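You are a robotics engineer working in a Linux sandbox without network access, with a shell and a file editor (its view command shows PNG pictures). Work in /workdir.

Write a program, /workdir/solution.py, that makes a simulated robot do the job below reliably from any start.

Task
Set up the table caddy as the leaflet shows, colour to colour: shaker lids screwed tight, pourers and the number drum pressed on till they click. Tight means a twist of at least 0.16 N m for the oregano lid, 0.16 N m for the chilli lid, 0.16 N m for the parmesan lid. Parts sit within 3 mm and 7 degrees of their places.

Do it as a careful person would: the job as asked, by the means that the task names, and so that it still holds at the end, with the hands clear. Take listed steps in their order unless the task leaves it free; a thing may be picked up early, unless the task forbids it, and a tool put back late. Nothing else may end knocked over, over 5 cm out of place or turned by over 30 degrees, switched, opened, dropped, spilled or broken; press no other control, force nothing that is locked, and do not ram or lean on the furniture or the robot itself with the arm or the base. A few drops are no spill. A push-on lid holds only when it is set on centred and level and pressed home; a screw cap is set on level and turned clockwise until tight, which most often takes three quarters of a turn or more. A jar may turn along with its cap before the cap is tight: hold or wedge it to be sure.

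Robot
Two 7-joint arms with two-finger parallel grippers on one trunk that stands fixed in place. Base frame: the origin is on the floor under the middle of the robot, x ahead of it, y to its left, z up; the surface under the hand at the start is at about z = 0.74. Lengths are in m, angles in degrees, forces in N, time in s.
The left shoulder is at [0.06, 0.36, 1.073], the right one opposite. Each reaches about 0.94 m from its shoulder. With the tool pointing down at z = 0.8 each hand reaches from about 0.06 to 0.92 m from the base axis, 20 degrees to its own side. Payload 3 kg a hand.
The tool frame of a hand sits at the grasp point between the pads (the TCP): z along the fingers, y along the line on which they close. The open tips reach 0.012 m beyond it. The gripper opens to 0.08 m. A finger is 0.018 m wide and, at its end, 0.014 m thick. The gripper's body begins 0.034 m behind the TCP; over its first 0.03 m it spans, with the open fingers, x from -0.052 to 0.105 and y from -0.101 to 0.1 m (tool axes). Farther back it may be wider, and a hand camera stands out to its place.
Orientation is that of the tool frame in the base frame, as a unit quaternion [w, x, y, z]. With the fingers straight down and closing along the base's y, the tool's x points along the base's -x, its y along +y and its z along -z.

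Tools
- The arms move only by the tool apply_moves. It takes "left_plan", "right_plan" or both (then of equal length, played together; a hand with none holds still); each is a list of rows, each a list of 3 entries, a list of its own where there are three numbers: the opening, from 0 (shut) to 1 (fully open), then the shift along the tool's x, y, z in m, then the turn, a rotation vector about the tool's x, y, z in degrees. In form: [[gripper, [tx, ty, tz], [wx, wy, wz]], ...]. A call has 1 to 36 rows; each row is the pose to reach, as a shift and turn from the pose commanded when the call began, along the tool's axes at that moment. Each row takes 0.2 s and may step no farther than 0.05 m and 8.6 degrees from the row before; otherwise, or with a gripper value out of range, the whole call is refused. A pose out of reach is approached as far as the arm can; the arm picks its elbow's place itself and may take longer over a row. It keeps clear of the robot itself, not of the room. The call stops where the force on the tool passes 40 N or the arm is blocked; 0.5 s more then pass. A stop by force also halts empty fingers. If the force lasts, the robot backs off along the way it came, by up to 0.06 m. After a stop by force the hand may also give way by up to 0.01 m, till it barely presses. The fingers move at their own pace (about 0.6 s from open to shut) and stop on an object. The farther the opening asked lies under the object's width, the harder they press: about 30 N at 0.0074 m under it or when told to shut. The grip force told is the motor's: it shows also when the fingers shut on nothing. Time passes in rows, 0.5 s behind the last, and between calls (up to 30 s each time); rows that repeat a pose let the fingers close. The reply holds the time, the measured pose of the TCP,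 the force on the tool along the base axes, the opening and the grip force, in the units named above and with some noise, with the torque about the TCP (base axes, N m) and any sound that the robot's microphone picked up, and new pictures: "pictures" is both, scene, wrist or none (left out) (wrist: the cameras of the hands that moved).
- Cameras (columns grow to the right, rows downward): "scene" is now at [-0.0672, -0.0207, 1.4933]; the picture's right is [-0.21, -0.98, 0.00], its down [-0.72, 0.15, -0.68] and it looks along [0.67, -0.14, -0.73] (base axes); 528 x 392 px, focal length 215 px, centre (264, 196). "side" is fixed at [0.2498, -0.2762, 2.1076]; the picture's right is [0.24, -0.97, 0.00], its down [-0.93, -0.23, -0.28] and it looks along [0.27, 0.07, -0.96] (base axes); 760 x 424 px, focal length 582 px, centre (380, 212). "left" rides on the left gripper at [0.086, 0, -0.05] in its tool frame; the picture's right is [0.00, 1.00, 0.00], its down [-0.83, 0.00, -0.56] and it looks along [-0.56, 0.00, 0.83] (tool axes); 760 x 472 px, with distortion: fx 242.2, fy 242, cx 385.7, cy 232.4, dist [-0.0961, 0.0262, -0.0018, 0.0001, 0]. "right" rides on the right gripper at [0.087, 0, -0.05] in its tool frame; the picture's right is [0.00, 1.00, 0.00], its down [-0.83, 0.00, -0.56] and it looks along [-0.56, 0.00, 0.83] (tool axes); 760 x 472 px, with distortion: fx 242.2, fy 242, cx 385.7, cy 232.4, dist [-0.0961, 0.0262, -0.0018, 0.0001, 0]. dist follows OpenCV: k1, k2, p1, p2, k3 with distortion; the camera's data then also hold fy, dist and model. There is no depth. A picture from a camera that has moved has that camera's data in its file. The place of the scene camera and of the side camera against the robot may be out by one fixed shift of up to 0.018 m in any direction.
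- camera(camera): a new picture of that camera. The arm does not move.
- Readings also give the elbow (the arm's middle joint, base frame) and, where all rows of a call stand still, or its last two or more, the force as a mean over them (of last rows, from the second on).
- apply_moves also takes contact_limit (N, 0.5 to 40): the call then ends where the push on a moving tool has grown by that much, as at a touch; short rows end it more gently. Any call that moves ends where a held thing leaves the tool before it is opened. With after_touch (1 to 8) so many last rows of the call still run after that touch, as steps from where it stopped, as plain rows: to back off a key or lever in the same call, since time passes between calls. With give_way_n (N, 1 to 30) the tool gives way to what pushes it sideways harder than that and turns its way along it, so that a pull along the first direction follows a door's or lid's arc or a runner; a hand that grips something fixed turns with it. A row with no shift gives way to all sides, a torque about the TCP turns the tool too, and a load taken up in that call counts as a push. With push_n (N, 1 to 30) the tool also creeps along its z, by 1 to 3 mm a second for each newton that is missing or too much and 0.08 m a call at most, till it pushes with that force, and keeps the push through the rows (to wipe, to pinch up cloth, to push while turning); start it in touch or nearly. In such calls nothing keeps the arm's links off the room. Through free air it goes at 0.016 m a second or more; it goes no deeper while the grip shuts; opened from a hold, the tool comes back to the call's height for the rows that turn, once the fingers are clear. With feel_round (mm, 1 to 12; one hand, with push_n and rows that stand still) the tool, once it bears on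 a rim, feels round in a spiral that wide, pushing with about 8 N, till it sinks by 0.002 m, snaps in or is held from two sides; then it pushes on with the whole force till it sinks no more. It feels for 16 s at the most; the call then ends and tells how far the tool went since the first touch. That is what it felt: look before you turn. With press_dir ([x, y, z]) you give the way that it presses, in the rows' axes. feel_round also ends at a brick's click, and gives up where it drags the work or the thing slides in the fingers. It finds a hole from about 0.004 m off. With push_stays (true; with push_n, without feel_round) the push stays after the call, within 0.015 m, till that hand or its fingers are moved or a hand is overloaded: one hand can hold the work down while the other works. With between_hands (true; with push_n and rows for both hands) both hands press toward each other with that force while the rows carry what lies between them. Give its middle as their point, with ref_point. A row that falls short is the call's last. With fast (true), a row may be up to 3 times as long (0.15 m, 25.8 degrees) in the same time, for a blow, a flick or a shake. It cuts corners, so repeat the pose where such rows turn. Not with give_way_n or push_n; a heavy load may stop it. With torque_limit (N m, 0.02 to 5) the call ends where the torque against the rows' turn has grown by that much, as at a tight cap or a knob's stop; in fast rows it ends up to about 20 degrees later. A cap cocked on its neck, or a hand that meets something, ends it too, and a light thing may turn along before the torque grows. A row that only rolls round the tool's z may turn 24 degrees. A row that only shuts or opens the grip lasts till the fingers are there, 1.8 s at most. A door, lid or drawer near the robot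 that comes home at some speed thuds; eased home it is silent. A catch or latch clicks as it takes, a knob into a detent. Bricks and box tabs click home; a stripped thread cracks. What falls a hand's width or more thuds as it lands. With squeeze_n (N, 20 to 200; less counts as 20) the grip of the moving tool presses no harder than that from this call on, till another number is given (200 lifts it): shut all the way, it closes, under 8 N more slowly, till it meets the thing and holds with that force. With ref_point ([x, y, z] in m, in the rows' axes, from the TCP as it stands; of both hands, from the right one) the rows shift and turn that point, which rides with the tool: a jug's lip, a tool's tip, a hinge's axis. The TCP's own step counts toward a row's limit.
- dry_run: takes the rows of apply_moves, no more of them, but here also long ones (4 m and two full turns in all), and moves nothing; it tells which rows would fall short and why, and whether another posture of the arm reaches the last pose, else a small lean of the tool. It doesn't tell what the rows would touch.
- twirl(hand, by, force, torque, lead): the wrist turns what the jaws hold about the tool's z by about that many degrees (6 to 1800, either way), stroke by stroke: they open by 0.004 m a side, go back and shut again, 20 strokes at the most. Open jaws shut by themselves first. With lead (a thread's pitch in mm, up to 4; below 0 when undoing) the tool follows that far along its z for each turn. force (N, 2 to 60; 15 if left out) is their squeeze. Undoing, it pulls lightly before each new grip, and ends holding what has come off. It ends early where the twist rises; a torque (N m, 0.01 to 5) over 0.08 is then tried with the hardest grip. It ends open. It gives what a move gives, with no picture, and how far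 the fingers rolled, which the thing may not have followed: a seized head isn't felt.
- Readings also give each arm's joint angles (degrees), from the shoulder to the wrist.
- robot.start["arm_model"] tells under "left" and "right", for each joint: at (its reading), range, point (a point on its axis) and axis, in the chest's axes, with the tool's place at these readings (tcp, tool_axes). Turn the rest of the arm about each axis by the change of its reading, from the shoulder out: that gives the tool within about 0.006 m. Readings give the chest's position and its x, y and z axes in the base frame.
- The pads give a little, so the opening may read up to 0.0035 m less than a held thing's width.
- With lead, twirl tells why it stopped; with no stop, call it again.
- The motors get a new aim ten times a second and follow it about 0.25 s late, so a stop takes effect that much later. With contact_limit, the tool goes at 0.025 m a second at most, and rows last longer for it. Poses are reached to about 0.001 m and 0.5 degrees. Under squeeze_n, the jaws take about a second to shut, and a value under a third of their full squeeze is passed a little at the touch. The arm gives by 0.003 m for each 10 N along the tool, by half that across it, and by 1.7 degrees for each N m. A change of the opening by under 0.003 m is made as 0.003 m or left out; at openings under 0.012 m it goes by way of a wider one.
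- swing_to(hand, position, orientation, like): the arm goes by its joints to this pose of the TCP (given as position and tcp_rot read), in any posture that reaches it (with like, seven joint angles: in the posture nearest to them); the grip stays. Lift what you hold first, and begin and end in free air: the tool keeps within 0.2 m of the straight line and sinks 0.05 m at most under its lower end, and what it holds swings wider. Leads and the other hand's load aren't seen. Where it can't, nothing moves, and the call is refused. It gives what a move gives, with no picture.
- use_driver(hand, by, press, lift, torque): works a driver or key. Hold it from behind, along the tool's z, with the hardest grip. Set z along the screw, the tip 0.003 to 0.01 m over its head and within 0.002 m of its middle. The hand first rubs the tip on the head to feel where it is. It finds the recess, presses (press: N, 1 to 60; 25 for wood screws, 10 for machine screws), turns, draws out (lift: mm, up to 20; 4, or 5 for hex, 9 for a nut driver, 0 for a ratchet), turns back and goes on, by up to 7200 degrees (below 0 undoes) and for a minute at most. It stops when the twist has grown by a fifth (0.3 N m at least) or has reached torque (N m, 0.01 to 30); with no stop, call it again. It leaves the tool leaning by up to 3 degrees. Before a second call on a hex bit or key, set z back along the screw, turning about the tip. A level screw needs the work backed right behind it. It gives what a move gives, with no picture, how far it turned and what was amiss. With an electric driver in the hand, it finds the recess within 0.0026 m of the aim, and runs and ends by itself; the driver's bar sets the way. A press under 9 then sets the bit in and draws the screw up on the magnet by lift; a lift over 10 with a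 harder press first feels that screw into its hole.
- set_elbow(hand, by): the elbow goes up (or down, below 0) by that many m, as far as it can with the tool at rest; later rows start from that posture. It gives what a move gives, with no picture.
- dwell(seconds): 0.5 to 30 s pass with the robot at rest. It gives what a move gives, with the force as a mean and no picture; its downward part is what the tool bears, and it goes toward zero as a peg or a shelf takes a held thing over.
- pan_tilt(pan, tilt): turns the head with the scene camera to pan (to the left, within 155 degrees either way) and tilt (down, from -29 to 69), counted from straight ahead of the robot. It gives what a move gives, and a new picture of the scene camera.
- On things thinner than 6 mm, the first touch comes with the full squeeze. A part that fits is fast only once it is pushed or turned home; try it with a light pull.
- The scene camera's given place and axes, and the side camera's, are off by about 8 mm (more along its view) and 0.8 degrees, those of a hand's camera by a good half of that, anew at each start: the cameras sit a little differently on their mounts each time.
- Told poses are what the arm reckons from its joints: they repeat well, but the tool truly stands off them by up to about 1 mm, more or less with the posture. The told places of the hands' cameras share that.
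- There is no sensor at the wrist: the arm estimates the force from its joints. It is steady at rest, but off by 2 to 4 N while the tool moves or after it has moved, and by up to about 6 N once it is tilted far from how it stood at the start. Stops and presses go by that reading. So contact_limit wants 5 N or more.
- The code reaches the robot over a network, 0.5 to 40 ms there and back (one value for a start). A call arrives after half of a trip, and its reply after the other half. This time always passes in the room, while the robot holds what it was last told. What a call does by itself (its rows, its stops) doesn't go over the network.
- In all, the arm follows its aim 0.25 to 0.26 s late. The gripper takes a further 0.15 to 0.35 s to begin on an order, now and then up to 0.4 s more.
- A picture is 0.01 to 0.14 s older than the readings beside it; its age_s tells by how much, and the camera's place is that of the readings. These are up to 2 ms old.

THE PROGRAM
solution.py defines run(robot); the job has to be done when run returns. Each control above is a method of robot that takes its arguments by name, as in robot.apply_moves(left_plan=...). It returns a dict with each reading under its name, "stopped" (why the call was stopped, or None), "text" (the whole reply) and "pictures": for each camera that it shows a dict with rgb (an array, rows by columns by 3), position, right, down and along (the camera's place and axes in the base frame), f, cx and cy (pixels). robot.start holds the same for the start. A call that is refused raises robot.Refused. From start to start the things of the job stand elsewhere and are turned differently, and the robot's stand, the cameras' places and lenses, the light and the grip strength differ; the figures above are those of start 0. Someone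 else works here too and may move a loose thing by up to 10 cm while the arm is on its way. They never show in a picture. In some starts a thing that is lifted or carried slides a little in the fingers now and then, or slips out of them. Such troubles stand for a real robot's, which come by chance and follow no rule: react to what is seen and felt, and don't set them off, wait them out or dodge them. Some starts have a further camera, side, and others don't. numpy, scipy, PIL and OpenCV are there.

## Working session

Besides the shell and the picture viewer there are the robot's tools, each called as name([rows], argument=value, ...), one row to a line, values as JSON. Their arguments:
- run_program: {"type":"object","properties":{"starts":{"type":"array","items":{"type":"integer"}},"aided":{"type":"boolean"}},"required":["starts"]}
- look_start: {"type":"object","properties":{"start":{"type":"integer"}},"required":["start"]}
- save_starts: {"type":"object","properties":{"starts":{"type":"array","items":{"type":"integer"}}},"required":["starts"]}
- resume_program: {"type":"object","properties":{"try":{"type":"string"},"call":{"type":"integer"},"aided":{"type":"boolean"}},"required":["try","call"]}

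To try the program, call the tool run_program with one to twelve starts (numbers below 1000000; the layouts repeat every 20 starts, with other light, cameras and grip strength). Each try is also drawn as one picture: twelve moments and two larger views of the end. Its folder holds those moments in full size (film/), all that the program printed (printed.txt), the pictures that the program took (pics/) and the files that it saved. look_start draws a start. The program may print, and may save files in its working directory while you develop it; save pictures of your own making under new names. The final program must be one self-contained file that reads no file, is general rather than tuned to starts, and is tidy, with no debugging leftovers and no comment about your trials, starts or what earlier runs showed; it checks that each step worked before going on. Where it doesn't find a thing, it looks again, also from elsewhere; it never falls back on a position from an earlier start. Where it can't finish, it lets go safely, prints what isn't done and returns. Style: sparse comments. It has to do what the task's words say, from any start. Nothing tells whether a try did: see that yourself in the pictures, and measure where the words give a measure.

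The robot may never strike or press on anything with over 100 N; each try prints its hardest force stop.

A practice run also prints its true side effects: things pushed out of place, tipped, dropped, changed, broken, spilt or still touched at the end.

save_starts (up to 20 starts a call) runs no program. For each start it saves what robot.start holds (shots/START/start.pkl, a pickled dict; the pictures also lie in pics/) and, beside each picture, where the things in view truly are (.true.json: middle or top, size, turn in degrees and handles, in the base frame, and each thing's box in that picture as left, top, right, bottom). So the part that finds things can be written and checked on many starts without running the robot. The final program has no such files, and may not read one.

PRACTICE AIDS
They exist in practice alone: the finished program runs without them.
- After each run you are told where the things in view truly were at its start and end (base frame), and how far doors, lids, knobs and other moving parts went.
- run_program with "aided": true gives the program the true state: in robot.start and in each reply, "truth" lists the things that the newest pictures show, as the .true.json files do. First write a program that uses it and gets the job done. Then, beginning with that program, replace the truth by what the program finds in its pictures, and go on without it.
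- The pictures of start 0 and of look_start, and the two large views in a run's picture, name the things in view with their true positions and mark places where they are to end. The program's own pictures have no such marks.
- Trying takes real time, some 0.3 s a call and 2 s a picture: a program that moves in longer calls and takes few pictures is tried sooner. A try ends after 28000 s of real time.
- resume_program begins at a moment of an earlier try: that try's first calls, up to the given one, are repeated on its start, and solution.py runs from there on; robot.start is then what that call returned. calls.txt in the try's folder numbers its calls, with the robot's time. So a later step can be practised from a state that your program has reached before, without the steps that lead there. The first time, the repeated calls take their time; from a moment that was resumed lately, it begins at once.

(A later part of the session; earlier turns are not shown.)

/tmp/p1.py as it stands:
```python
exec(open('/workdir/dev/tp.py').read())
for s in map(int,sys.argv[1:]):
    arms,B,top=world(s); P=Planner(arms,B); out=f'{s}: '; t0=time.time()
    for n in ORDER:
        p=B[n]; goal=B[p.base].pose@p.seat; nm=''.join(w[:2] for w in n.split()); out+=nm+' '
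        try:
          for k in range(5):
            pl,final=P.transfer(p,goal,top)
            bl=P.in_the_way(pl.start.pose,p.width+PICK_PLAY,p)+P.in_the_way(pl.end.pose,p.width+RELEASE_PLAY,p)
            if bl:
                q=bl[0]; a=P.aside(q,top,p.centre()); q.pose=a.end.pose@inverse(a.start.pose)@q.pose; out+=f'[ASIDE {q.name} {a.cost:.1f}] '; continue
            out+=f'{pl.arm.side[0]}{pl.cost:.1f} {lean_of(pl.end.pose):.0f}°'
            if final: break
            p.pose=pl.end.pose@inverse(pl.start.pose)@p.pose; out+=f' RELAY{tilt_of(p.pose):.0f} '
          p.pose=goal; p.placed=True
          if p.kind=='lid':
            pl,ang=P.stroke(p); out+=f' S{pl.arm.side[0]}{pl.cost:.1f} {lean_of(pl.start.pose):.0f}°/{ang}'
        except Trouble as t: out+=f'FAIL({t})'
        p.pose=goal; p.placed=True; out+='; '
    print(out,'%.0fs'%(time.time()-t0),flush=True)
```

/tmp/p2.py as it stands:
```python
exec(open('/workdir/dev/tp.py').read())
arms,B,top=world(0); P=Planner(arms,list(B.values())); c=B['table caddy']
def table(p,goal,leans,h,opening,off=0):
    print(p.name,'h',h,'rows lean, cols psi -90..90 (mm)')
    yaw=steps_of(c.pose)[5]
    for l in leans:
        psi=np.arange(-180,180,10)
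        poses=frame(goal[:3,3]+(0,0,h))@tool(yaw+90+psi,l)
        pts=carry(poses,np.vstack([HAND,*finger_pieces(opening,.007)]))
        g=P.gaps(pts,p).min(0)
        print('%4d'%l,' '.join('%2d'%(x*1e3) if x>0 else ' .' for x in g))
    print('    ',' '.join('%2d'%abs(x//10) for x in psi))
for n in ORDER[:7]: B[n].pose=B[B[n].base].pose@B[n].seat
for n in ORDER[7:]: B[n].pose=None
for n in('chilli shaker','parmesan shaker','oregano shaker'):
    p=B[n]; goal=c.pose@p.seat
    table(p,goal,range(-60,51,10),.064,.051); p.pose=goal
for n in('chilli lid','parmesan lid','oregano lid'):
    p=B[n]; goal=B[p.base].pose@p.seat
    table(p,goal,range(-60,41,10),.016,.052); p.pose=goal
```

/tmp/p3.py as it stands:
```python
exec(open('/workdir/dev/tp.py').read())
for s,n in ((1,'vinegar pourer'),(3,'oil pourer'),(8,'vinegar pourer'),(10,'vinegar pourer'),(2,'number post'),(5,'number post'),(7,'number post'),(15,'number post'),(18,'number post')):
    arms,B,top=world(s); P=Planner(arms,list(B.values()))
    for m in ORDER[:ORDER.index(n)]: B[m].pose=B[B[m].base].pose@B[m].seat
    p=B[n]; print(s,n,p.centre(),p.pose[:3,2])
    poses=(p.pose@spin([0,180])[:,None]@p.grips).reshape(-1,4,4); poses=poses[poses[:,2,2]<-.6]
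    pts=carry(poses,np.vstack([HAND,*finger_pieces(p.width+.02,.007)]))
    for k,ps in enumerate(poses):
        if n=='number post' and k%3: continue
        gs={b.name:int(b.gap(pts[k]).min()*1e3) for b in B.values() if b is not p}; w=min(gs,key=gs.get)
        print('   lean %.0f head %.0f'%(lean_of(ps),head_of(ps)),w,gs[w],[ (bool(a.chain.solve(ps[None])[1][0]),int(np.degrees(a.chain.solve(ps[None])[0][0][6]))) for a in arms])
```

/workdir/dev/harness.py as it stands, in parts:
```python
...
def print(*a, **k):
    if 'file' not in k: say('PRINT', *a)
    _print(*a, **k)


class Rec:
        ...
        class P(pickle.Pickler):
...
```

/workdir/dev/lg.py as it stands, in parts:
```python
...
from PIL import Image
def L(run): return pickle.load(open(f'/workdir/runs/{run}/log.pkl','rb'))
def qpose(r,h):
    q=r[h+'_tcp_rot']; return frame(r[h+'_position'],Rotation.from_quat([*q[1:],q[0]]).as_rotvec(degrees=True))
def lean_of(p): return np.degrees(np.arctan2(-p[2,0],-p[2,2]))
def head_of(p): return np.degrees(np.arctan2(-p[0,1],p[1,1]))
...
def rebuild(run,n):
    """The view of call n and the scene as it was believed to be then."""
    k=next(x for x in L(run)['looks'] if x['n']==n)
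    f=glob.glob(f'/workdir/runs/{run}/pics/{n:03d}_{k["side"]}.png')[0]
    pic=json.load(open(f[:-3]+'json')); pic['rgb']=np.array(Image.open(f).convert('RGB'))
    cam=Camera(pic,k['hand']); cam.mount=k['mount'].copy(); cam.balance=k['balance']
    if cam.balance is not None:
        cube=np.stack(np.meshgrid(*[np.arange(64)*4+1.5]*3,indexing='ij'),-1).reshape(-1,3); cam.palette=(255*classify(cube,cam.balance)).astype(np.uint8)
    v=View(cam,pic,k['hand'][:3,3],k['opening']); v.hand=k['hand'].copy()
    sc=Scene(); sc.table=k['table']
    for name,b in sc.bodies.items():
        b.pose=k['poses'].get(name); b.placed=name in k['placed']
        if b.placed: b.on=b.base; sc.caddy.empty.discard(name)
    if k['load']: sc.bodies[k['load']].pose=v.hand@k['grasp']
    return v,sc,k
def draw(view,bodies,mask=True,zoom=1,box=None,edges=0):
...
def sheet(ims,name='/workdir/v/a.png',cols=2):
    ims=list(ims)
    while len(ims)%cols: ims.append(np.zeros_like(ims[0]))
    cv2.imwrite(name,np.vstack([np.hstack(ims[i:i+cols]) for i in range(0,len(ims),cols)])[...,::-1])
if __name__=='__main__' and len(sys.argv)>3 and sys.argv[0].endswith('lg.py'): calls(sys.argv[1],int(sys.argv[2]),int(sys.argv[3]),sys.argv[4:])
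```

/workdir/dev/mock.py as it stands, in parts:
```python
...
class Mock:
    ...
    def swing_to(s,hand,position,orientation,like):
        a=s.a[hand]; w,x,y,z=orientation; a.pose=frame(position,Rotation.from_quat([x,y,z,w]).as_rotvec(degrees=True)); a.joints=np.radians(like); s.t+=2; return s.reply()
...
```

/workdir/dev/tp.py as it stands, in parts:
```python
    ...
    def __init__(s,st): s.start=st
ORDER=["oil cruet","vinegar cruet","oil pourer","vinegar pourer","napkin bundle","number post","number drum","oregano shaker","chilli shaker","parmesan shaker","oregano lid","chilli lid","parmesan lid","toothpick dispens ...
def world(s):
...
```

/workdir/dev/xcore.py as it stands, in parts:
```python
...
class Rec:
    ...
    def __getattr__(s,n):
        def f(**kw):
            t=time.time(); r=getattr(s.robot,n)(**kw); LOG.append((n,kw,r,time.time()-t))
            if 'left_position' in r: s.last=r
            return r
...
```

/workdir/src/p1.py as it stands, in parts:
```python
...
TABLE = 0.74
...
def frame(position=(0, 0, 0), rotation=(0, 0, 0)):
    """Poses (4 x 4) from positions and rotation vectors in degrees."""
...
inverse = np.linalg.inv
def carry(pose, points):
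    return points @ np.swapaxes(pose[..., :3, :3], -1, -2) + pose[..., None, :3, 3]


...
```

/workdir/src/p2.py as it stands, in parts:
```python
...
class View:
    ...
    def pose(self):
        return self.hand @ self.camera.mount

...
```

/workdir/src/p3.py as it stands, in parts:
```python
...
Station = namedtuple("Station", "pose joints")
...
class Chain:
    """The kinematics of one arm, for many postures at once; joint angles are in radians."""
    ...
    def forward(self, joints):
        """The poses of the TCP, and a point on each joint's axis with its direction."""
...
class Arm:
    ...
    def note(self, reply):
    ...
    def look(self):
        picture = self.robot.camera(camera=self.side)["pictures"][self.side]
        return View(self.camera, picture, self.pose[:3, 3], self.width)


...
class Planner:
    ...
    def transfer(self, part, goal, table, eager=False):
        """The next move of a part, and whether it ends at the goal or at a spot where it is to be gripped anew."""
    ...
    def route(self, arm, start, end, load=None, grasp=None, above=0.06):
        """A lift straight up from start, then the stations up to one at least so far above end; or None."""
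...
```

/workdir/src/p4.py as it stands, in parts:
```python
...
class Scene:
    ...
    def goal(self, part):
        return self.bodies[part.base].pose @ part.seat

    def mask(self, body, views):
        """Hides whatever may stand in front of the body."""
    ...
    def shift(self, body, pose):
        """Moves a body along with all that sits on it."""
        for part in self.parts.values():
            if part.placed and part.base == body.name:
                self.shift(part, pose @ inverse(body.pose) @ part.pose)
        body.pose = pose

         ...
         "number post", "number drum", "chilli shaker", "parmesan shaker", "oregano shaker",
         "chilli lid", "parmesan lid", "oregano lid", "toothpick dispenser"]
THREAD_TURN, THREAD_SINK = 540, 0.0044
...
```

```bash
cd /workdir && for r in 009_start17 010_start17 011_start17; do echo "== $r"; cut -c1-180 runs/$r/printed.txt | head -48; done
```

```text
== 009_start17
5 free F [ 1.  -0.2  0.8] M [ 0.16 -0.03 -0.05] 0.0 -0.04 sh -57.0 0 lid -93.0 0.821 rel -162.0 [0.566, -0.005] []
9 undone F [-1.6 -2.  19.1] M [-0.19 -0.27 -0.19] 0.0 0.0 sh -57.0 1 lid -48.0 0.821 rel -117.0 [0.566, -0.005] []
11 az35 F [-1.3  0.1 19.5] M [-0.19 -0.2   0.  ] 0.0 0.0 sh -58.0 0 lid -58.0 0.821 rel -126.0 [0.566, -0.005] []
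13 az25 F [-1.4 -1.5 21.2] M [-0.27 -0.26  0.07] 0.0 0.01 sh -59.0 0 lid -68.0 0.821 rel -135.0 [0.566, -0.005] []
15 az19 F [-1.2 -1.8 19. ] M [-0.19 -0.16  0.02] 0.0 0.01 sh -59.0 0 lid -74.0 0.821 rel -141.0 [0.566, -0.005] []
17 az13 F [-0.8 -1.4 19.4] M [-0.19 -0.05  0.1 ] 0.0 0.02 sh -59.0 0 lid -80.0 0.821 rel -147.0 [0.566, -0.005] []
19 az7 F [-0.7 -2.3 20.4] M [-0.29 -0.15  0.07] 0.0 0.02 sh -59.0 0 lid -86.0 0.821 rel -153.0 [0.566, -0.005] []
21 az1 F [-1.1 -2.6 20.9] M [-0.27 -0.06 -0.04] 0.0 0.02 sh -59.0 0 lid -92.0 0.821 rel -159.0 [0.566, -0.005] []
23 az-5 F [-2.  -1.8 20.5] M [-0.22  0.   -0.02] 0.0 0.02 sh -60.0 0 lid -98.0 0.821 rel -164.0 [0.566, -0.005] []
25 az-11 F [-2.5 -2.4 20.4] M [-0.4  0.   0. ] 0.0 0.02 sh -61.0 0 lid -104.0 0.821 rel -169.0 [0.566, -0.005] []
27 az-17 F [-0.4 -0.2 20.8] M [-0.47  0.07 -0.03] 0.0 0.03 sh -64.0 0 lid -110.0 0.821 rel -172.0 [0.566, -0.005] []
29 az-23 F [ 0.4 -0.6 20.7] M [-0.43  0.08  0.  ] 0.0 -0.06 sh -70.0 0 lid -116.0 0.821 rel -172.0 [0.566, -0.005] []
31 az-29 F [-0.2 -0.4 21. ] M [-0.5   0.21 -0.11] 0.0 -0.06 sh -76.0 1 lid -122.0 0.821 rel -172.0 [0.566, -0.005] []
33 az-39 F [-0.2 -2.  20.8] M [-0.27  0.27 -0.04] 0.0 -0.05 sh -84.0 0 lid -132.0 0.821 rel -174.0 [0.566, -0.005] []
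35 az-59 F [-0.2 -1.4 20.3] M [-0.2   0.41  0.03] 0.0 0.03 sh -104.0 0 lid -152.0 0.821 rel -174.0 [0.566, -0.005] []
37 az-79 F [-1.7 -3.7 20.9] M [ 0.26  0.61 -0.02] 0.0 0.02 sh -124.0 0 lid -172.0 0.821 rel -174.0 [0.566, -0.005] []
40 less-99 F [-0.2 -1.3 15. ] M [ 0.29  0.27 -0.14] 0.0 0.0 sh -144.0 1 lid 168.0 0.821 rel -174.0 [0.566, -0.005] []
43 less-119 F [1.3 2.1 9.5] M [-0.01  0.05  0.07] 0.0 -0.05 sh -159.0 1 lid 153.0 0.821 rel -174.0 [0.566, -0.005] ['right hand out of reach, approached as far as the arm can: row 
46 less-139 F [0.8 2.5 9. ] M [0.02 0.09 0.05] 0.0 -0.05 sh -159.0 1 lid 153.0 0.821 rel -174.0 [0.566, -0.005] ['right hand out of reach, approached as far as the arm can: row 2 (
52 pushn F [ 0.8  1.3 20.3] M [ 0.25  0.19 -0.1 ] 0.0 -0.1 sh -158.0 0 lid 154.0 0.82 rel -174.0 [0.566, -0.005] []
54 pushn turn F [ 0.3  1.  30. ] M [ 0.23  0.19 -0.23] 0.0 -0.1 sh 174.0 0 lid 126.0 0.82 rel -174.0 [0.566, -0.005] []
[54]  t=284.7 p=[0.5159 0.0942 0.8143] dev=[ 0.   0.  -0.1] F=[0.27, 1.0, 29.95] M=[ 0.23  0.19 -0.23] w=0.0434 g=22.7 [] []
== 010_start17
9 lim0.05 F [0.7 0.8 1.3] M -0.07 -0.03 sh -49.0 0 lid -65.0 0.821 rel -142.0 ['stopped in row 3 (right hand): the torque grew by the amount asked; th']
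13 lim0.09 F [0.3 0.  0.4] M 0.1 0.04 sh -55.0 0 lid -67.0 0.821 rel -138.0 ['stopped in row 4 (right hand): the torque grew by the amount asked; th']
17 lim0.13 F [ 0.6 -0.1 -0.6] M 0.09 0.08 sh -84.0 0 lid -99.0 0.821 rel -141.0 ['stopped in row 20 (right hand): the torque grew by the amount asked; t']
21 lim0.17 F [0.8 0.1 0.7] M -0.09 0.05 sh -117.0 0 lid -128.0 0.821 rel -137.0 []
24 undone F [ 0.2 -1.2  0.7] M 0.01 0.0 sh -69.0 0 lid -78.0 0.821 rel -135.0 []
28 lifted F [ 0.1 -0.6  0. ] M -0.09 0.005 sh -45.0 1 lid -53.0 0.979 rel -134.0 []
swing [  89.  -96. -105.  161.   25.   -1. -131.] [  89.  -96. -106.  161.   20.   -1. -128.] [-0.0172  0.043  -0.4   ]
[31] held t=271.6 p=[0.5173 0.0319 0.934 ] dev=[ 0.3 -0.1  0. ] F=[-0.64, -2.25, 0.65] M=[-0.2  -0.08  0.11] w=0.0432 g=24.4 [] []
35 az54 F [ 1.3 -0.6 -0.7] M 0.047 0.09 sh -45.0 0 lid -59.0 0.979 rel -140.0 []
39 az48 F [ 0.6 -0.2 -1.4] M -0.027 0.18 sh -44.0 0 lid -65.0 0.979 rel -147.0 []
43 az42 F [ 0.4 -0.9 -1.9] M -0.043 0.173 sh -45.0 0 lid -71.0 0.979 rel -152.0 []
47 az36 F [ 1.1 -0.6 -0. ] M -0.01 0.127 sh -45.0 0 lid -77.0 0.978 rel -158.0 []
51 az30 F [-1.6  0.  -1.7] M -0.02 0.05 sh -45.0 0 lid -83.0 0.979 rel -164.0 []
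55 az24 F [-0.6  0.3 -1.8] M 0.23 -0.08 sh -45.0 0 lid -89.0 0.979 rel -170.0 []
59 az18 F [-0.4 -0.5 -1.2] M 0.257 -0.047 sh -45.0 0 lid -94.0 0.979 rel -175.0 []
63 az12 F [-0.5  1.9 -2.1] M 0.207 -0.207 sh -45.0 0 lid -99.0 0.979 rel -180.0 []
67 az6 F [0.2 0.9 0.2] M 0.04 0.053 sh -45.0 0 lid -99.0 0.978 rel -180.0 []
71 az0 F [ 1.2 -0.2 -0.5] M 0.75 -0.73 sh -47.0 0 lid -101.0 0.978 rel -180.0 []
75 az-6 F [-0.9 -0.2 -0.8] M 0.277 -0.38 sh -47.0 0 lid -101.0 0.978 rel -180.0 []
79 az-12 F [ 1.   1.2 -0.4] M 0.27 -0.347 sh -47.0 0 lid -101.0 0.978 rel -180.0 []
83 az-18 F [-0.4  0.3  0.6] M -0.003 -0.137 sh -47.0 0 lid -101.0 0.978 rel -180.0 []
87 az-24 F [0.4 1.2 0.1] M 0.187 -0.29 sh -47.0 0 lid -101.0 0.978 rel -180.0 []
91 az-30 F [ 0.5 -0.6  0.4] M 0.457 -0.61 sh -48.0 0 lid -102.0 0.978 rel -180.0 []
== 011_start17
8 undo None[-0.3  0.6 -0.1] F [ 3.4 -2.2 12.6] M -0.14 -0.02 sh -52.0 0 lid -34.0 0.821 rel -108.0 []
    [ 1.6 -0.4 -0.4] 0.0291 [[0.566, -0.005, 0.753]]
13 d5 None[0.  0.  0.1] F [ 0.3  1.3 10.1] M -0.09 0.0 sh -60.0 0 lid -93.0 0.821 rel -159.0 []
    [-0.3  1.1  0. ] 0.0291 [[0.566, -0.005, 0.753]]
18 d8 None[-0.5  0.5 -0.5] F [ 5.1 -0.2 16.6] M -0.14 -0.03 sh -89.0 0 lid -134.0 0.821 rel -171.0 []
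    [1.3 0.5 0. ] 0.029 [[0.566, -0.005, 0.753]]
23 d11 None[-0.2  0.7 -0.7] F [ 3.  -2.6 24.6] M -0.34 -0.04 sh -136.0 0 lid 176.0 0.82 rel -174.0 []
    [1.2 0.9 0. ] 0.0294 [[0.566, -0.005, 0.753]]
28 d13 None[ 0.5  0.4 -0.6] F [ 0.9 -1.2 25.8] M -0.17 -0.03 sh 172.0 0 lid 118.0 0.82 rel -180.0 []
    [ 0.8  1.7 -0.1] 0.0291 [[0.566, -0.005, 0.753]]
33 undo13 None[ 0.3  0.5 -0.3] F [ 3.  -3.4 21.9] M -0.04 0.12 sh 178.0 0 lid 177.0 0.821 rel -127.0 []
    [ 1.9 -0.5 -0.2] 0.029 [[0.566, -0.005, 0.753]]
37 pushn F [-1.7 -4.9 28.9] M -0.12 0.12 sh 179.0 0 lid 178.0 0.821 rel -127.0 []
[37]  t=264.5 p=[0.516  0.0926 0.8434] dev=[0. 0. 0.] F=[-1.68, -4.9, 28.92] M=[ 0.02  0.08 -0.12] w=0.029 g=0.3 [] []
39 pushn turn F [ 0.1  0.7 29.8] M -0.3 0.07 sh 171.0 0 lid 118.0 0.82 rel -179.0 []
[39]  t=268.6 p=[0.5162 0.0944 0.8436] dev=[0. 0. 0.] F=[0.13, 0.7, 29.79] M=[ 0.21  0.34 -0.3 ] w=0.029 g=0.1 [] []
[40]  t=269.8 p=[0.5156 0.0917 0.8595] dev=[ -0.6  -2.7 -14.1] F=[1.13, -0.91, 0.22] M=[ 0.36  0.03 -0.24] w=0.029 g=0.0 [] []
```

```bash
cd /workdir && cat > /tmp/sw.py <<'E'
exec(open('/workdir/dev/lg.py').read().replace("__name__=='__main__'","False"))
class U(pickle.Unpickler):
    def persistent_load(s,n): return globals()[n]
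for run,st,n,name in (('015_start0',96,107,'vinegar pourer'),('015_start9',280,292,'chilli lid')):
    job=U(open(f'/workdir/runs/{run}/state_{st}.pkl','rb')).load(); part=job.scene.parts[name]
    plan,final=job.planner.transfer(part,job.scene.goal(part),job.scene.table)
    arm=plan.arm; log={k[0]:k for k in L(run)['log']}; arm.note(log[n-2][3]); look=L(run)['looks'][-1]; arm.load=part; arm.grasp=look['grasp']
    lift,stations=job.planner.route(arm,Station(arm.pose,arm.joints),plan.end,part,arm.grasp,part.entry+.05)
    arm.note(log[n][3]); print(run,np.degrees(arm.chain.limits).T.round()); print(np.degrees(arm.joints).round(),arm.pose[:3,3])
    for s in stations:
        x,y,z,w=Rotation.from_matrix(s.pose[:3,:3]).as_quat()
        print(np.degrees(s.joints).round(1).tolist(),s.pose[:3,3].round(4).tolist(),np.round([w,x,y,z],5).tolist(),lean_of(s.pose),head_of(s.pose))
    J=np.linspace(arm.joints,stations[0].joints,9); P=arm.chain.forward(J)[0][:,:3,3]; print(P, np.linalg.norm(P-np.linspace(P[0],P[-1],9),axis=1))
    print('other',log[n][3]['left_position'])
E
python3 /tmp/sw.py; grep -h -c "swing_to" runs/015_*/calls.txt
```

```text
25
69
64
47
27
55Traceback (most recent call last):
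  File "/tmp/sw.py", line 8, in <module>
    lift,stations=job.planner.route(arm,Station(arm.pose,arm.joints),plan.end,part,arm.grasp,part.entry+.05)
                  ~~~~~~~~~~~~~~~~~^^^^^^^^^^^^^^^^^^^^^^^^^^^^^^^^^^^^^^^^^^^^^^^^^^^^^^^^^^^^^^^^^^^^^^^^^
  File "<string>", line 1005, in route
  File "<string>", line 1005, in <genexpr>
  File "<string>", line 974, in passable
ValueError: matmul: Input operand 1 does not have enough dimensions (has 0, gufunc core with signature (n?,k),(k,m?)->(n?,m?) requires 1)
```

```bash
cd /workdir && sed -i "s/arm.grasp=look\['grasp'\]/arm.grasp=inverse(plan.start.pose)@part.pose/" /tmp/sw.py && python3 /tmp/sw.py
```

```text
015_start0 [[-164.  -99. -164.   30. -164.  -33. -209.]
 [ 164.   99.  164.  174.  164.  179.  119.]]
[ -3.   4.  -4. 149.  12.  62.  10.] [ 0.375 -0.367  0.86 ]
[-8.4, 20.2, 1.2, 118.2, 59.4, 69.4, -135.4] [0.6174, -0.2885, 0.9385] [-0.32236, 0.63508, -0.61925, -0.3306] 54.999999999999986 91.4458722689273
[[ 0.375 -0.367  0.86 ]
 [ 0.403 -0.356  0.866]
 [ 0.432 -0.345  0.872]
 [ 0.462 -0.334  0.879]
 [ 0.492 -0.323  0.888]
 [ 0.523 -0.313  0.898]
 [ 0.555 -0.304  0.91 ]
 [ 0.586 -0.295  0.923]
 [ 0.617 -0.289  0.939]] [0.    0.005 0.009 0.012 0.013 0.012 0.01  0.006 0.   ]
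other [0.3001, 0.4798, 1.1203]
015_start9 [[-164.  -99. -164.   30. -164.  -33. -209.]
 [ 164.   99.  164.  174.  164.  179.  119.]]
[ 3. 50.  5. 57. 14. 98. 36.] [ 0.734 -0.233  0.966]
[44.5, 63.3, -5.9, 37.2, -24.4, 85.1, -77.8] [0.7052, 0.0933, 0.965] [0.12403, 0.84779, -0.46289, 0.22716] -30.00000000000001 122.73085156042333
[[ 0.734 -0.233  0.966]
 [ 0.738 -0.2    0.957]
 [ 0.741 -0.165  0.951]
 [ 0.743 -0.128  0.947]
 [ 0.742 -0.089  0.945]
 [ 0.739 -0.047  0.947]
 [ 0.732 -0.003  0.95 ]
 [ 0.721  0.044  0.957]
 [ 0.705  0.093  0.965]] [0.    0.014 0.025 0.033 0.036 0.035 0.029 0.017 0.   ]
other [0.2999, 0.4799, 1.12]
```

```bash
cd /workdir && cat src/p1.py src/p2.py src/p3.py > solution.py && cat >> solution.py <<'E'

def run(robot):
    s=robot.start; q0=np.array(s['right_joint angles']); print(q0)
    if q0[1]<20: q1=np.array([-8.4, 20.2, 1.2, 118.2, 59.4, 69.4, -135.4]); pos=[0.6174, -0.2885, 0.9385]; ori=[-0.32236, 0.63508, -0.61925, -0.3306]
    else: q1=np.array([44.5, 63.3, -5.9, 37.2, -24.4, 85.1, -77.8]); pos=[0.7052, 0.0933, 0.965]; ori=[0.12403, 0.84779, -0.46289, 0.22716]
    st=__import__('pickle').load(open('/workdir/shots/%d/start.pkl'%(0 if q0[1]<20 else 9),'rb'))
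    ch=Chain(st,'right')
    def go(label,**k):
        try:
            r=robot.swing_to(hand='right',**k); print(label,'ok',r['time_s'],r['right_joint angles'],r['right_position'],r['stopped']); return True
        except robot.Refused as e: print(label,'refused',e)
    def at(q):
        p=ch.forward(np.radians(q)[None])[0][0]; x,y,z,w=Rotation.from_matrix(p[:3,:3]).as_quat(); return dict(position=p[:3,3].tolist(),orientation=[w,x,y,z],like=q.tolist())
    go('same',position=pos,orientation=ori,like=q1.tolist())
    for f in (.25,.5,.75,.9,1): go(f'f{f}',**at(q0+(q1-q0)*f))
    go('same',position=pos,orientation=ori,like=q1.tolist())
    go('back',**at(q0))
    go('half',**at((q0+q1)/2))
    go('rest',position=pos,orientation=ori,like=q1.tolist())
    go('back',**at(q0))
    go('nolike',position=pos,orientation=ori)
E
```

```text
(no output)
```

resume_program(try="015_start0", call=107)

```text
start 0: the program ran to its end; ended at 144 s after 12 calls; force stops 0; side effects: caddy vinegar top is still touched; picture: runs/016_start0/film.png
truly, at the start (base frame, m): table caddy middle [0.584, -0.182, 0.753], turned -99.0 degrees; oil cruet middle [0.568, 0.109, 0.805], turned 157.0 degrees; vinegar cruet middle [0.794, -0.301, 0.805], turned -23.0 degrees; oregano shaker middle [0.685, 0.039, 0.778], turned -34.0 degrees; chilli shaker middle [0.765, 0.007, 0.778], turned 69.0 degrees; parmesan shaker middle [0.434, 0.059, 0.778], turned -84.0 degrees; toothpick dispenser middle [0.749, -0.122, 0.776], turned -136.0 degrees; napkin bundle middle [0.456, -0.531, 0.782], turned -94.0 degrees; number post middle [0.437, -0.089, 0.75], turned 86.0 degrees; oil pourer middle [0.681, 0.172, 0.755], turned 168.0 degrees; vinegar pourer middle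 [0.389, -0.374, 0.755], turned -28.0 degrees; oregano lid middle [0.565, -0.465, 0.748], turned 34.0 degrees; chilli lid middle [0.811, -0.468, 0.748], turned -29.0 degrees; parmesan lid middle [0.427, -0.21, 0.748], turned -134.0 degrees; number drum middle [0.441, 0.19, 0.76], turned 125.0 degrees
truly, at the end (base frame, m): table caddy middle [0.584, -0.182, 0.753], turned -99.0 degrees; oil cruet middle [0.647, -0.093, 0.813], turned 148.0 degrees; vinegar cruet middle [0.617, -0.286, 0.813], turned -22.0 degrees; oregano shaker middle [0.685, 0.039, 0.778], turned -34.0 degrees; chilli shaker middle [0.765, 0.007, 0.778], turned 69.0 degrees; parmesan shaker middle [0.434, 0.059, 0.778], turned -84.0 degrees; toothpick dispenser middle [0.749, -0.122, 0.776], turned -136.0 degrees; napkin bundle middle [0.456, -0.531, 0.782], turned -94.0 degrees; number post middle [0.437, -0.089, 0.75], turned 86.0 degrees; oil pourer middle [0.647, -0.093, 0.891], turned -39.0 degrees; vinegar pourer middle [0.617, -0.287, 0.953], turned -88.0 degrees; oregano lid middle [0.565, -0.465, 0.748], turned 34.0 degrees; chilli lid middle [0.811, -0.468, 0.748], turned -29.0 degrees; parmesan lid middle [0.427, -0.21, 0.748], turned -134.0 degrees; number drum middle [0.441, 0.19, 0.76], turned 125.0 degrees; leaflet middle [0.935, -0.03, 0.873], turned -85.0 degrees
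[ -3.    4.   -3.5 148.6  12.2  61.6   9.5]
same refused it found no way there; nothing moved
f0.25 ok 132.5 [-5.3, 8.0, -1.4, 141.0, 24.0, 63.4, -26.5] [0.4324, -0.3446, 0.8719] None
f0.5 ok 134.1 [-8.6, 12.0, 1.8, 133.6, 35.4, 65.0, -62.5] [0.4925, -0.3231, 0.8883] None
f0.75 ok 135.7 [-9.1, 16.1, 2.2, 125.9, 47.0, 67.0, -98.7] [0.5546, -0.3044, 0.9101] None
f0.9 ok 136.9 [-8.6, 18.6, 1.5, 121.2, 54.5, 68.6, -120.8] [0.5924, -0.2944, 0.9263] None
f1 ok 138.0 [-10.3, 20.1, 3.3, 118.4, 59.0, 68.6, -134.9] [0.6177, -0.2888, 0.9385] None
same ok 138.7 [-10.2, 20.0, 3.3, 118.4, 58.9, 68.6, -134.9] [0.6174, -0.2887, 0.9389] None
back refused it found no way there; nothing moved
half ok 141.2 [-2.9, 12.4, -4.2, 133.1, 36.5, 66.1, -63.5] [0.4925, -0.3235, 0.8877] None
rest ok 143.6 [-8.6, 20.1, 1.5, 118.4, 59.5, 69.3, -135.6] [0.6172, -0.2887, 0.9389] None
back refused it found no way there; nothing moved
nolike ok 144.3 [-8.6, 20.2, 1.5, 118.3, 59.5, 69.4, -135.5] [0.6171, -0.2886, 0.9388] None
```

```bash
cd /workdir && cat > /tmp/v1.py <<'E'
exec(open('/workdir/dev/lg.py').read().replace("__name__=='__main__'","False"))
ims=[]
for n in (82,84,115,117):
    v,sc,k=rebuild('015_start4',n); t=k['truth']['table caddy']; tp=frame((*t['centre'][:2],TABLE),(0,0,t['yaw']))
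    if n>82: sc.shift(sc.caddy,tp)
    sc.mask(sc.caddy,[v]); ims.append(draw(v,[sc.caddy,sc.parts['oil cruet'],sc.parts['vinegar cruet']],edges=8))
sheet(ims)
E
python3 /tmp/v1.py
```

```text
Traceback (most recent call last):
  File "/tmp/v1.py", line 4, in <module>
    v,sc,k=rebuild('015_start4',n); t=k['truth']['table caddy']; tp=frame((*t['centre'][:2],TABLE),(0,0,t['yaw']))
           ~~~~~~~^^^^^^^^^^^^^^^^
  File "<string>", line 26, in rebuild
IndexError: list index out of range
```

View /workdir/v/a.png

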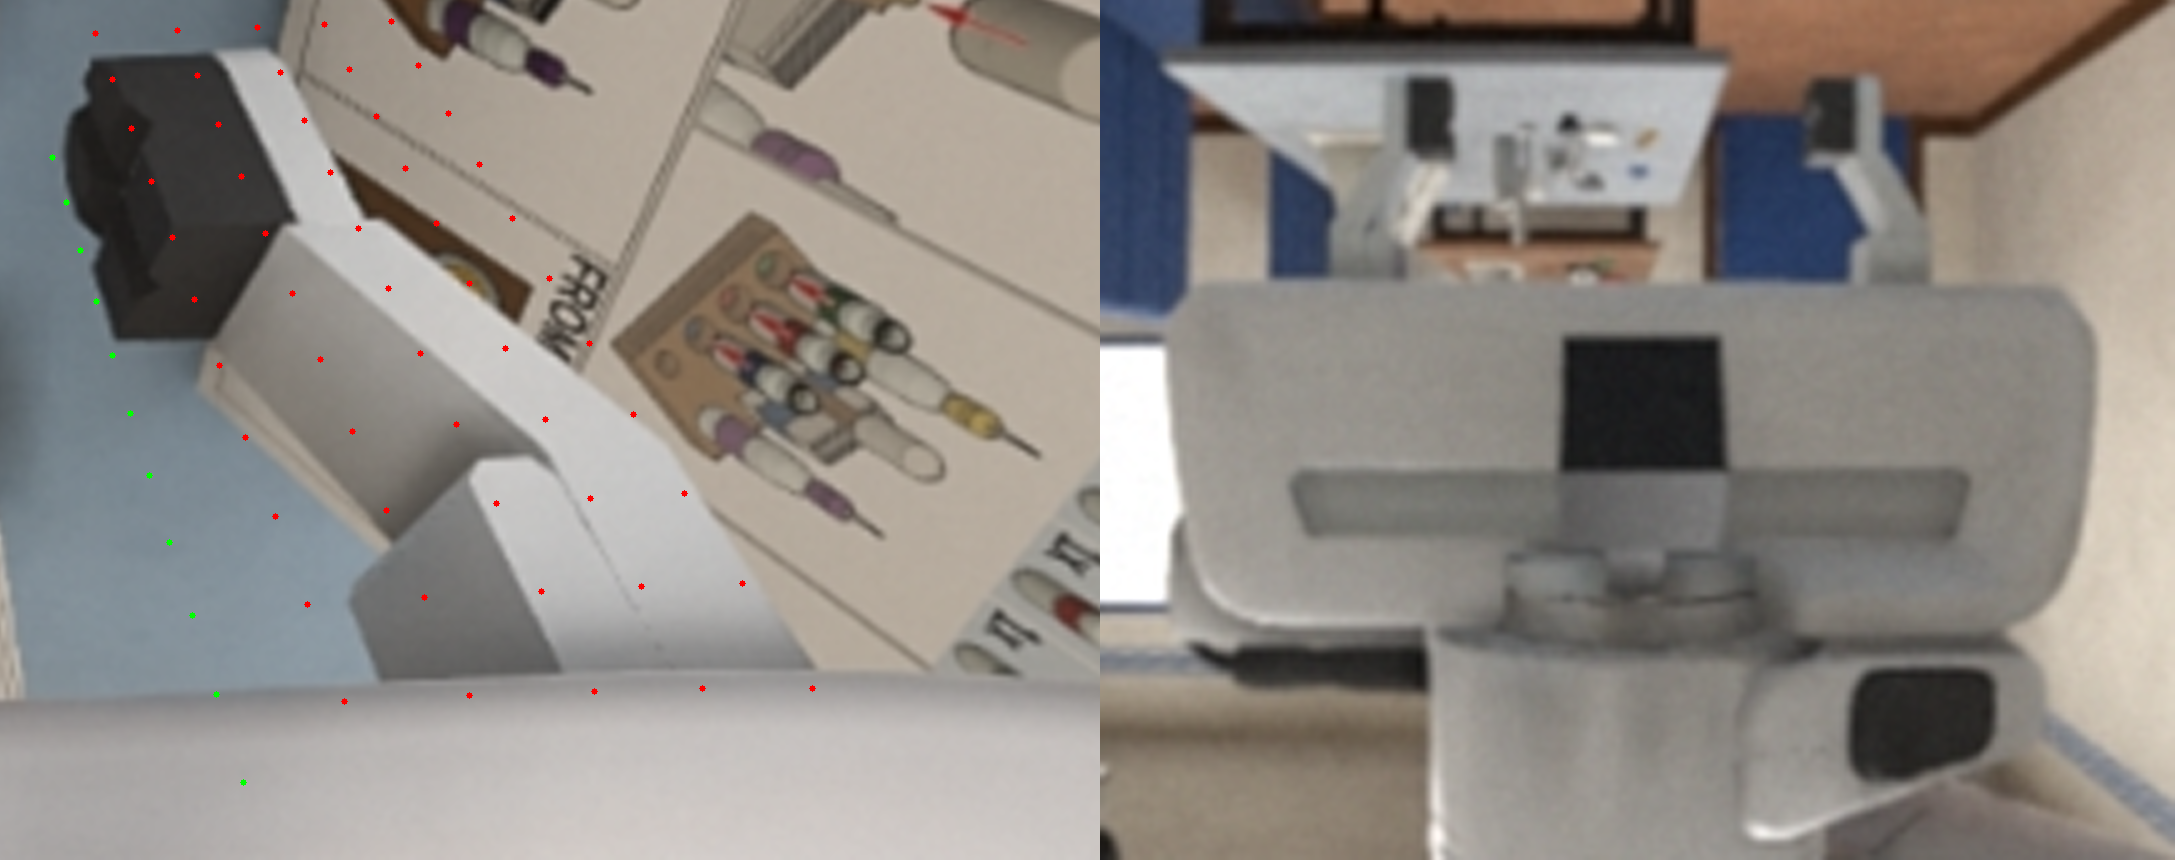

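```bash
cd /workdir && ls runs/015_start4/pics | head -60 | tr '\n' ' '; ls runs/015_start4/pics | wc -l; python3 -c "
import pickle
L=pickle.load(open('runs/015_start4/log.pkl','rb')); print([k['n'] for k in L['looks']])"; du -sh runs; df -h . | tail -1
```

```text
000_left.json 000_left.png 000_right.json 000_right.png 000_scene.json 000_scene.png 000_side.json 000_side.png 003_right.json 003_right.png 006_right.json 006_right.png 008_right.json 008_right.png 011_right.json 011_right.png 013_right.json 013_right.png 016_right.json 016_right.png 018_right.json 018_right.png 022_left.json 022_left.png 024_left.json 024_left.png 027_left.json 027_left.png 029_left.json 029_left.png 031_left.json 031_left.png 034_left.json 034_left.png 036_left.json 036_left.png 039_left.json 039_left.png 042_left.json 042_left.png 047_left.json 047_left.png 050_left.json 050_left.png 053_left.json 053_left.png 063_right.json 063_right.png 066_right.json 066_right.png 071_right.json 071_right.png 075_right.json 075_right.png 077_right.json 077_right.png 087_left.json 087_left.png 091_left.json 091_left.png 130
[3, 5, 7, 9, 11, 13, 15, 18, 20, 22, 24, 26, 28, 30, 32, 35, 39, 42, 44, 52, 55, 59, 62, 64, 72, 75, 79, 82, 84, 88, 92, 96, 105, 108, 112, 115, 117, 121, 125, 129, 133, 137, 141, 145, 149, 153, 157, 161, 165, 169, 173, 177, 181, 185, 189, 193, 197, 201, 205, 209, 213]
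924M	runs
/dev/vda        252G  2.6G   79G   4% /
```

```bash
cd /workdir && python3 - <<'E'
p=open('dev/lg.py').read()
p=p.replace('''    k=next(x for x in L(run)['looks'] if x['n']==n)
    f=glob.glob(f'/workdir/runs/{run}/pics/{n:03d}_{k["side"]}.png')[0]
''','''    looks=L(run)['looks']; i=next(i for i,x in enumerate(looks) if x['n']==n); k=looks[i]
    f=sorted((x for x in glob.glob(f'/workdir/runs/{run}/pics/*.png') if '/000_' not in x),key=lambda x:int(x.split('/')[-1].split('_')[0]))[i]; assert k['side'] in f
''').replace("def L(run)","import functools\n@functools.lru_cache(4)\ndef L(run)")
open('dev/lg.py','w').write(p)
E
python3 /tmp/v1.py; head -30 runs/015_start4/calls.txt | tr '\n' ';'
```

```text
1 2.3 s swing_to;2 4.0 s swing_to;3 4.0 s camera;4 6.3 s swing_to;5 6.4 s camera;6 9.2 s swing_to;7 9.2 s camera;8 11.5 s swing_to;9 11.5 s camera;10 13.3 s swing_to;11 13.3 s camera;12 16.8 s swing_to;13 16.8 s camera;14 18.5 s swing_to;15 18.6 s camera;16 21.2 s swing_to;17 22.9 s swing_to;18 23.0 s camera;19 25.3 s swing_to;20 25.3 s camera;21 28.1 s swing_to;22 28.1 s camera;23 30.4 s swing_to;24 30.5 s camera;25 32.2 s swing_to;26 32.2 s camera;27 35.8 s swing_to;28 35.8 s camera;29 37.5 s swing_to;30 37.5 s camera;
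```

View /workdir/v/a.png

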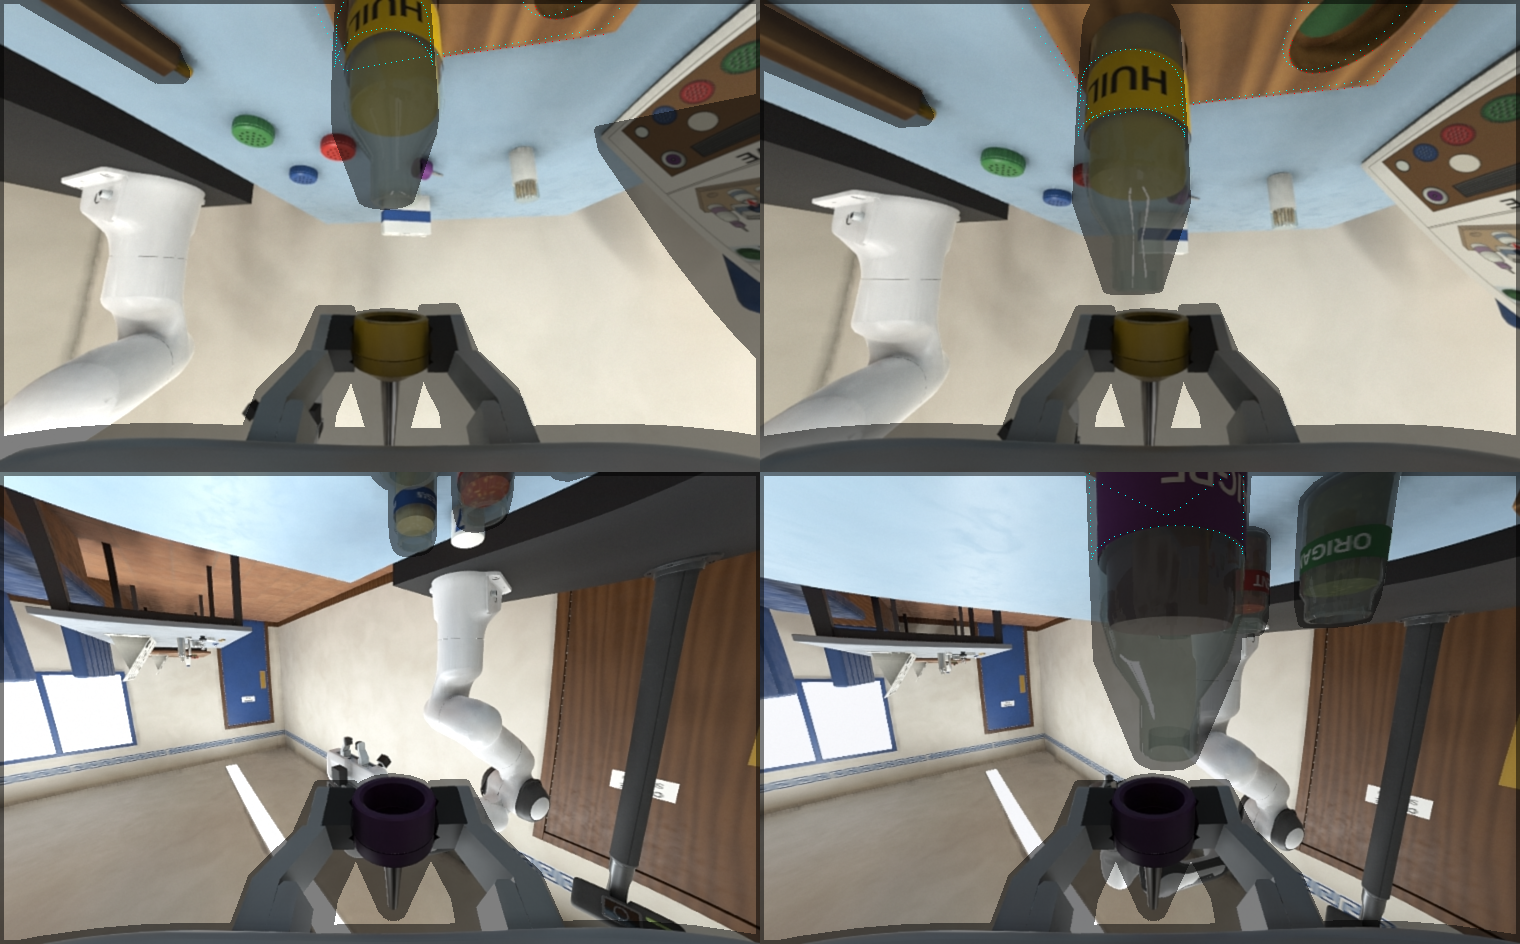

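```bash
cd /workdir && sed -i "s/^if __name__=='__main__' and len(sys.argv)>3 and/if len(sys.argv)>3 and/" dev/lg.py && cat > dev/slides.py <<'E'
exec(open('/workdir/dev/lg.py').read())
for run in sorted(os.listdir('/workdir/runs')):
    if run[:3] not in sys.argv[1:] or not os.path.exists(f'/workdir/runs/{run}/log.pkl'): continue
    log=L(run)['log']; last={}; held={}
    for n,name,kw,r in log:
        T={t['name']:t for t in r.get('truth',[])}
        for k,t in T.items():
            c=np.array(t['centre'])
            if k in last and k not in [v[0] for v in held.values()]:
                if np.linalg.norm(c-last[k][0])>.006 and last[k][0][2]<.81 and c[2]<.81: print(run,n,'MOVED',k,last[k][0],c,'tilt',t['tilt'],name)
            last[k]=c,n
        if name=='camera': continue
        for h in('left','right'):
            p=qpose(r,h); w=r[h+'_gripper_width']
            if r[h+'_grip_force']>8 and T:
                if h not in held:
                    k=min(T,key=lambda k:np.linalg.norm(T[k]['centre']-p[:3,3]+(0,0,.05*('cruet' in k)+.03*('sha' in k)))); held[h]=[k,None]
                k=held[h][0]
                if k in T:
                    loc=carry(inverse(p),np.array([T[k]['centre']]))[0]
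                    if held[h][1] is not None and np.linalg.norm(loc-held[h][1])>.0025 and 'contact_limit' not in kw and 'push_n' not in kw and not prevc: print(run,n,'SLID',k,(loc-held[h][1])*1e3,'tilt',T[k]['tilt'],'w',w,name,'z',p[2,3].round(3))
                    held[h][1]=loc
            else: held.pop(h,None)
        prevc='contact_limit' in kw or 'push_n' in kw
        for l in r['text'].split('\n'):
            if 'left the tool' in l or 'heard' in l and 'snap' not in l: print(run,n,l[:150])
E
python3 dev/slides.py 014 015 | head -50
```

```text
015_start13 181 MOVED number drum [0.347 0.145 0.76 ] [0.343 0.196 0.76 ] tilt 0 apply_moves
015_start2 153 MOVED table caddy [ 0.596 -0.037  0.753] [ 0.679 -0.002  0.753] tilt 0 swing_to
015_start2 153 MOVED napkin bundle [ 0.544 -0.057  0.79 ] [0.622 0.004 0.79 ] tilt 0 swing_to
015_start2 153 SLID number post [-1.667 -0.5   -3.899] tilt 86 w 0.0196 swing_to z 0.895
015_start2 187 MOVED table caddy [ 0.679 -0.002  0.753] [ 0.735 -0.048  0.753] tilt 0 swing_to
015_start2 187 MOVED napkin bundle [0.622 0.004 0.79 ] [ 0.684 -0.024  0.79 ] tilt 0 swing_to
015_start2 199 MOVED napkin bundle [ 0.684 -0.024  0.79 ] [ 0.693 -0.029  0.793] tilt 18 swing_to
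015_start2 201 MOVED table caddy [ 0.735 -0.048  0.753] [ 0.745 -0.052  0.753] tilt 0 apply_moves
015_start2 201 MOVED napkin bundle [ 0.693 -0.029  0.793] [ 0.703 -0.035  0.794] tilt 19 apply_moves
015_start2 211 MOVED table caddy [ 0.75  -0.054  0.753] [ 0.831 -0.073  0.753] tilt 0 apply_moves
015_start2 211 MOVED napkin bundle [ 0.704 -0.036  0.792] [ 0.785 -0.068  0.793] tilt 17 apply_moves
```

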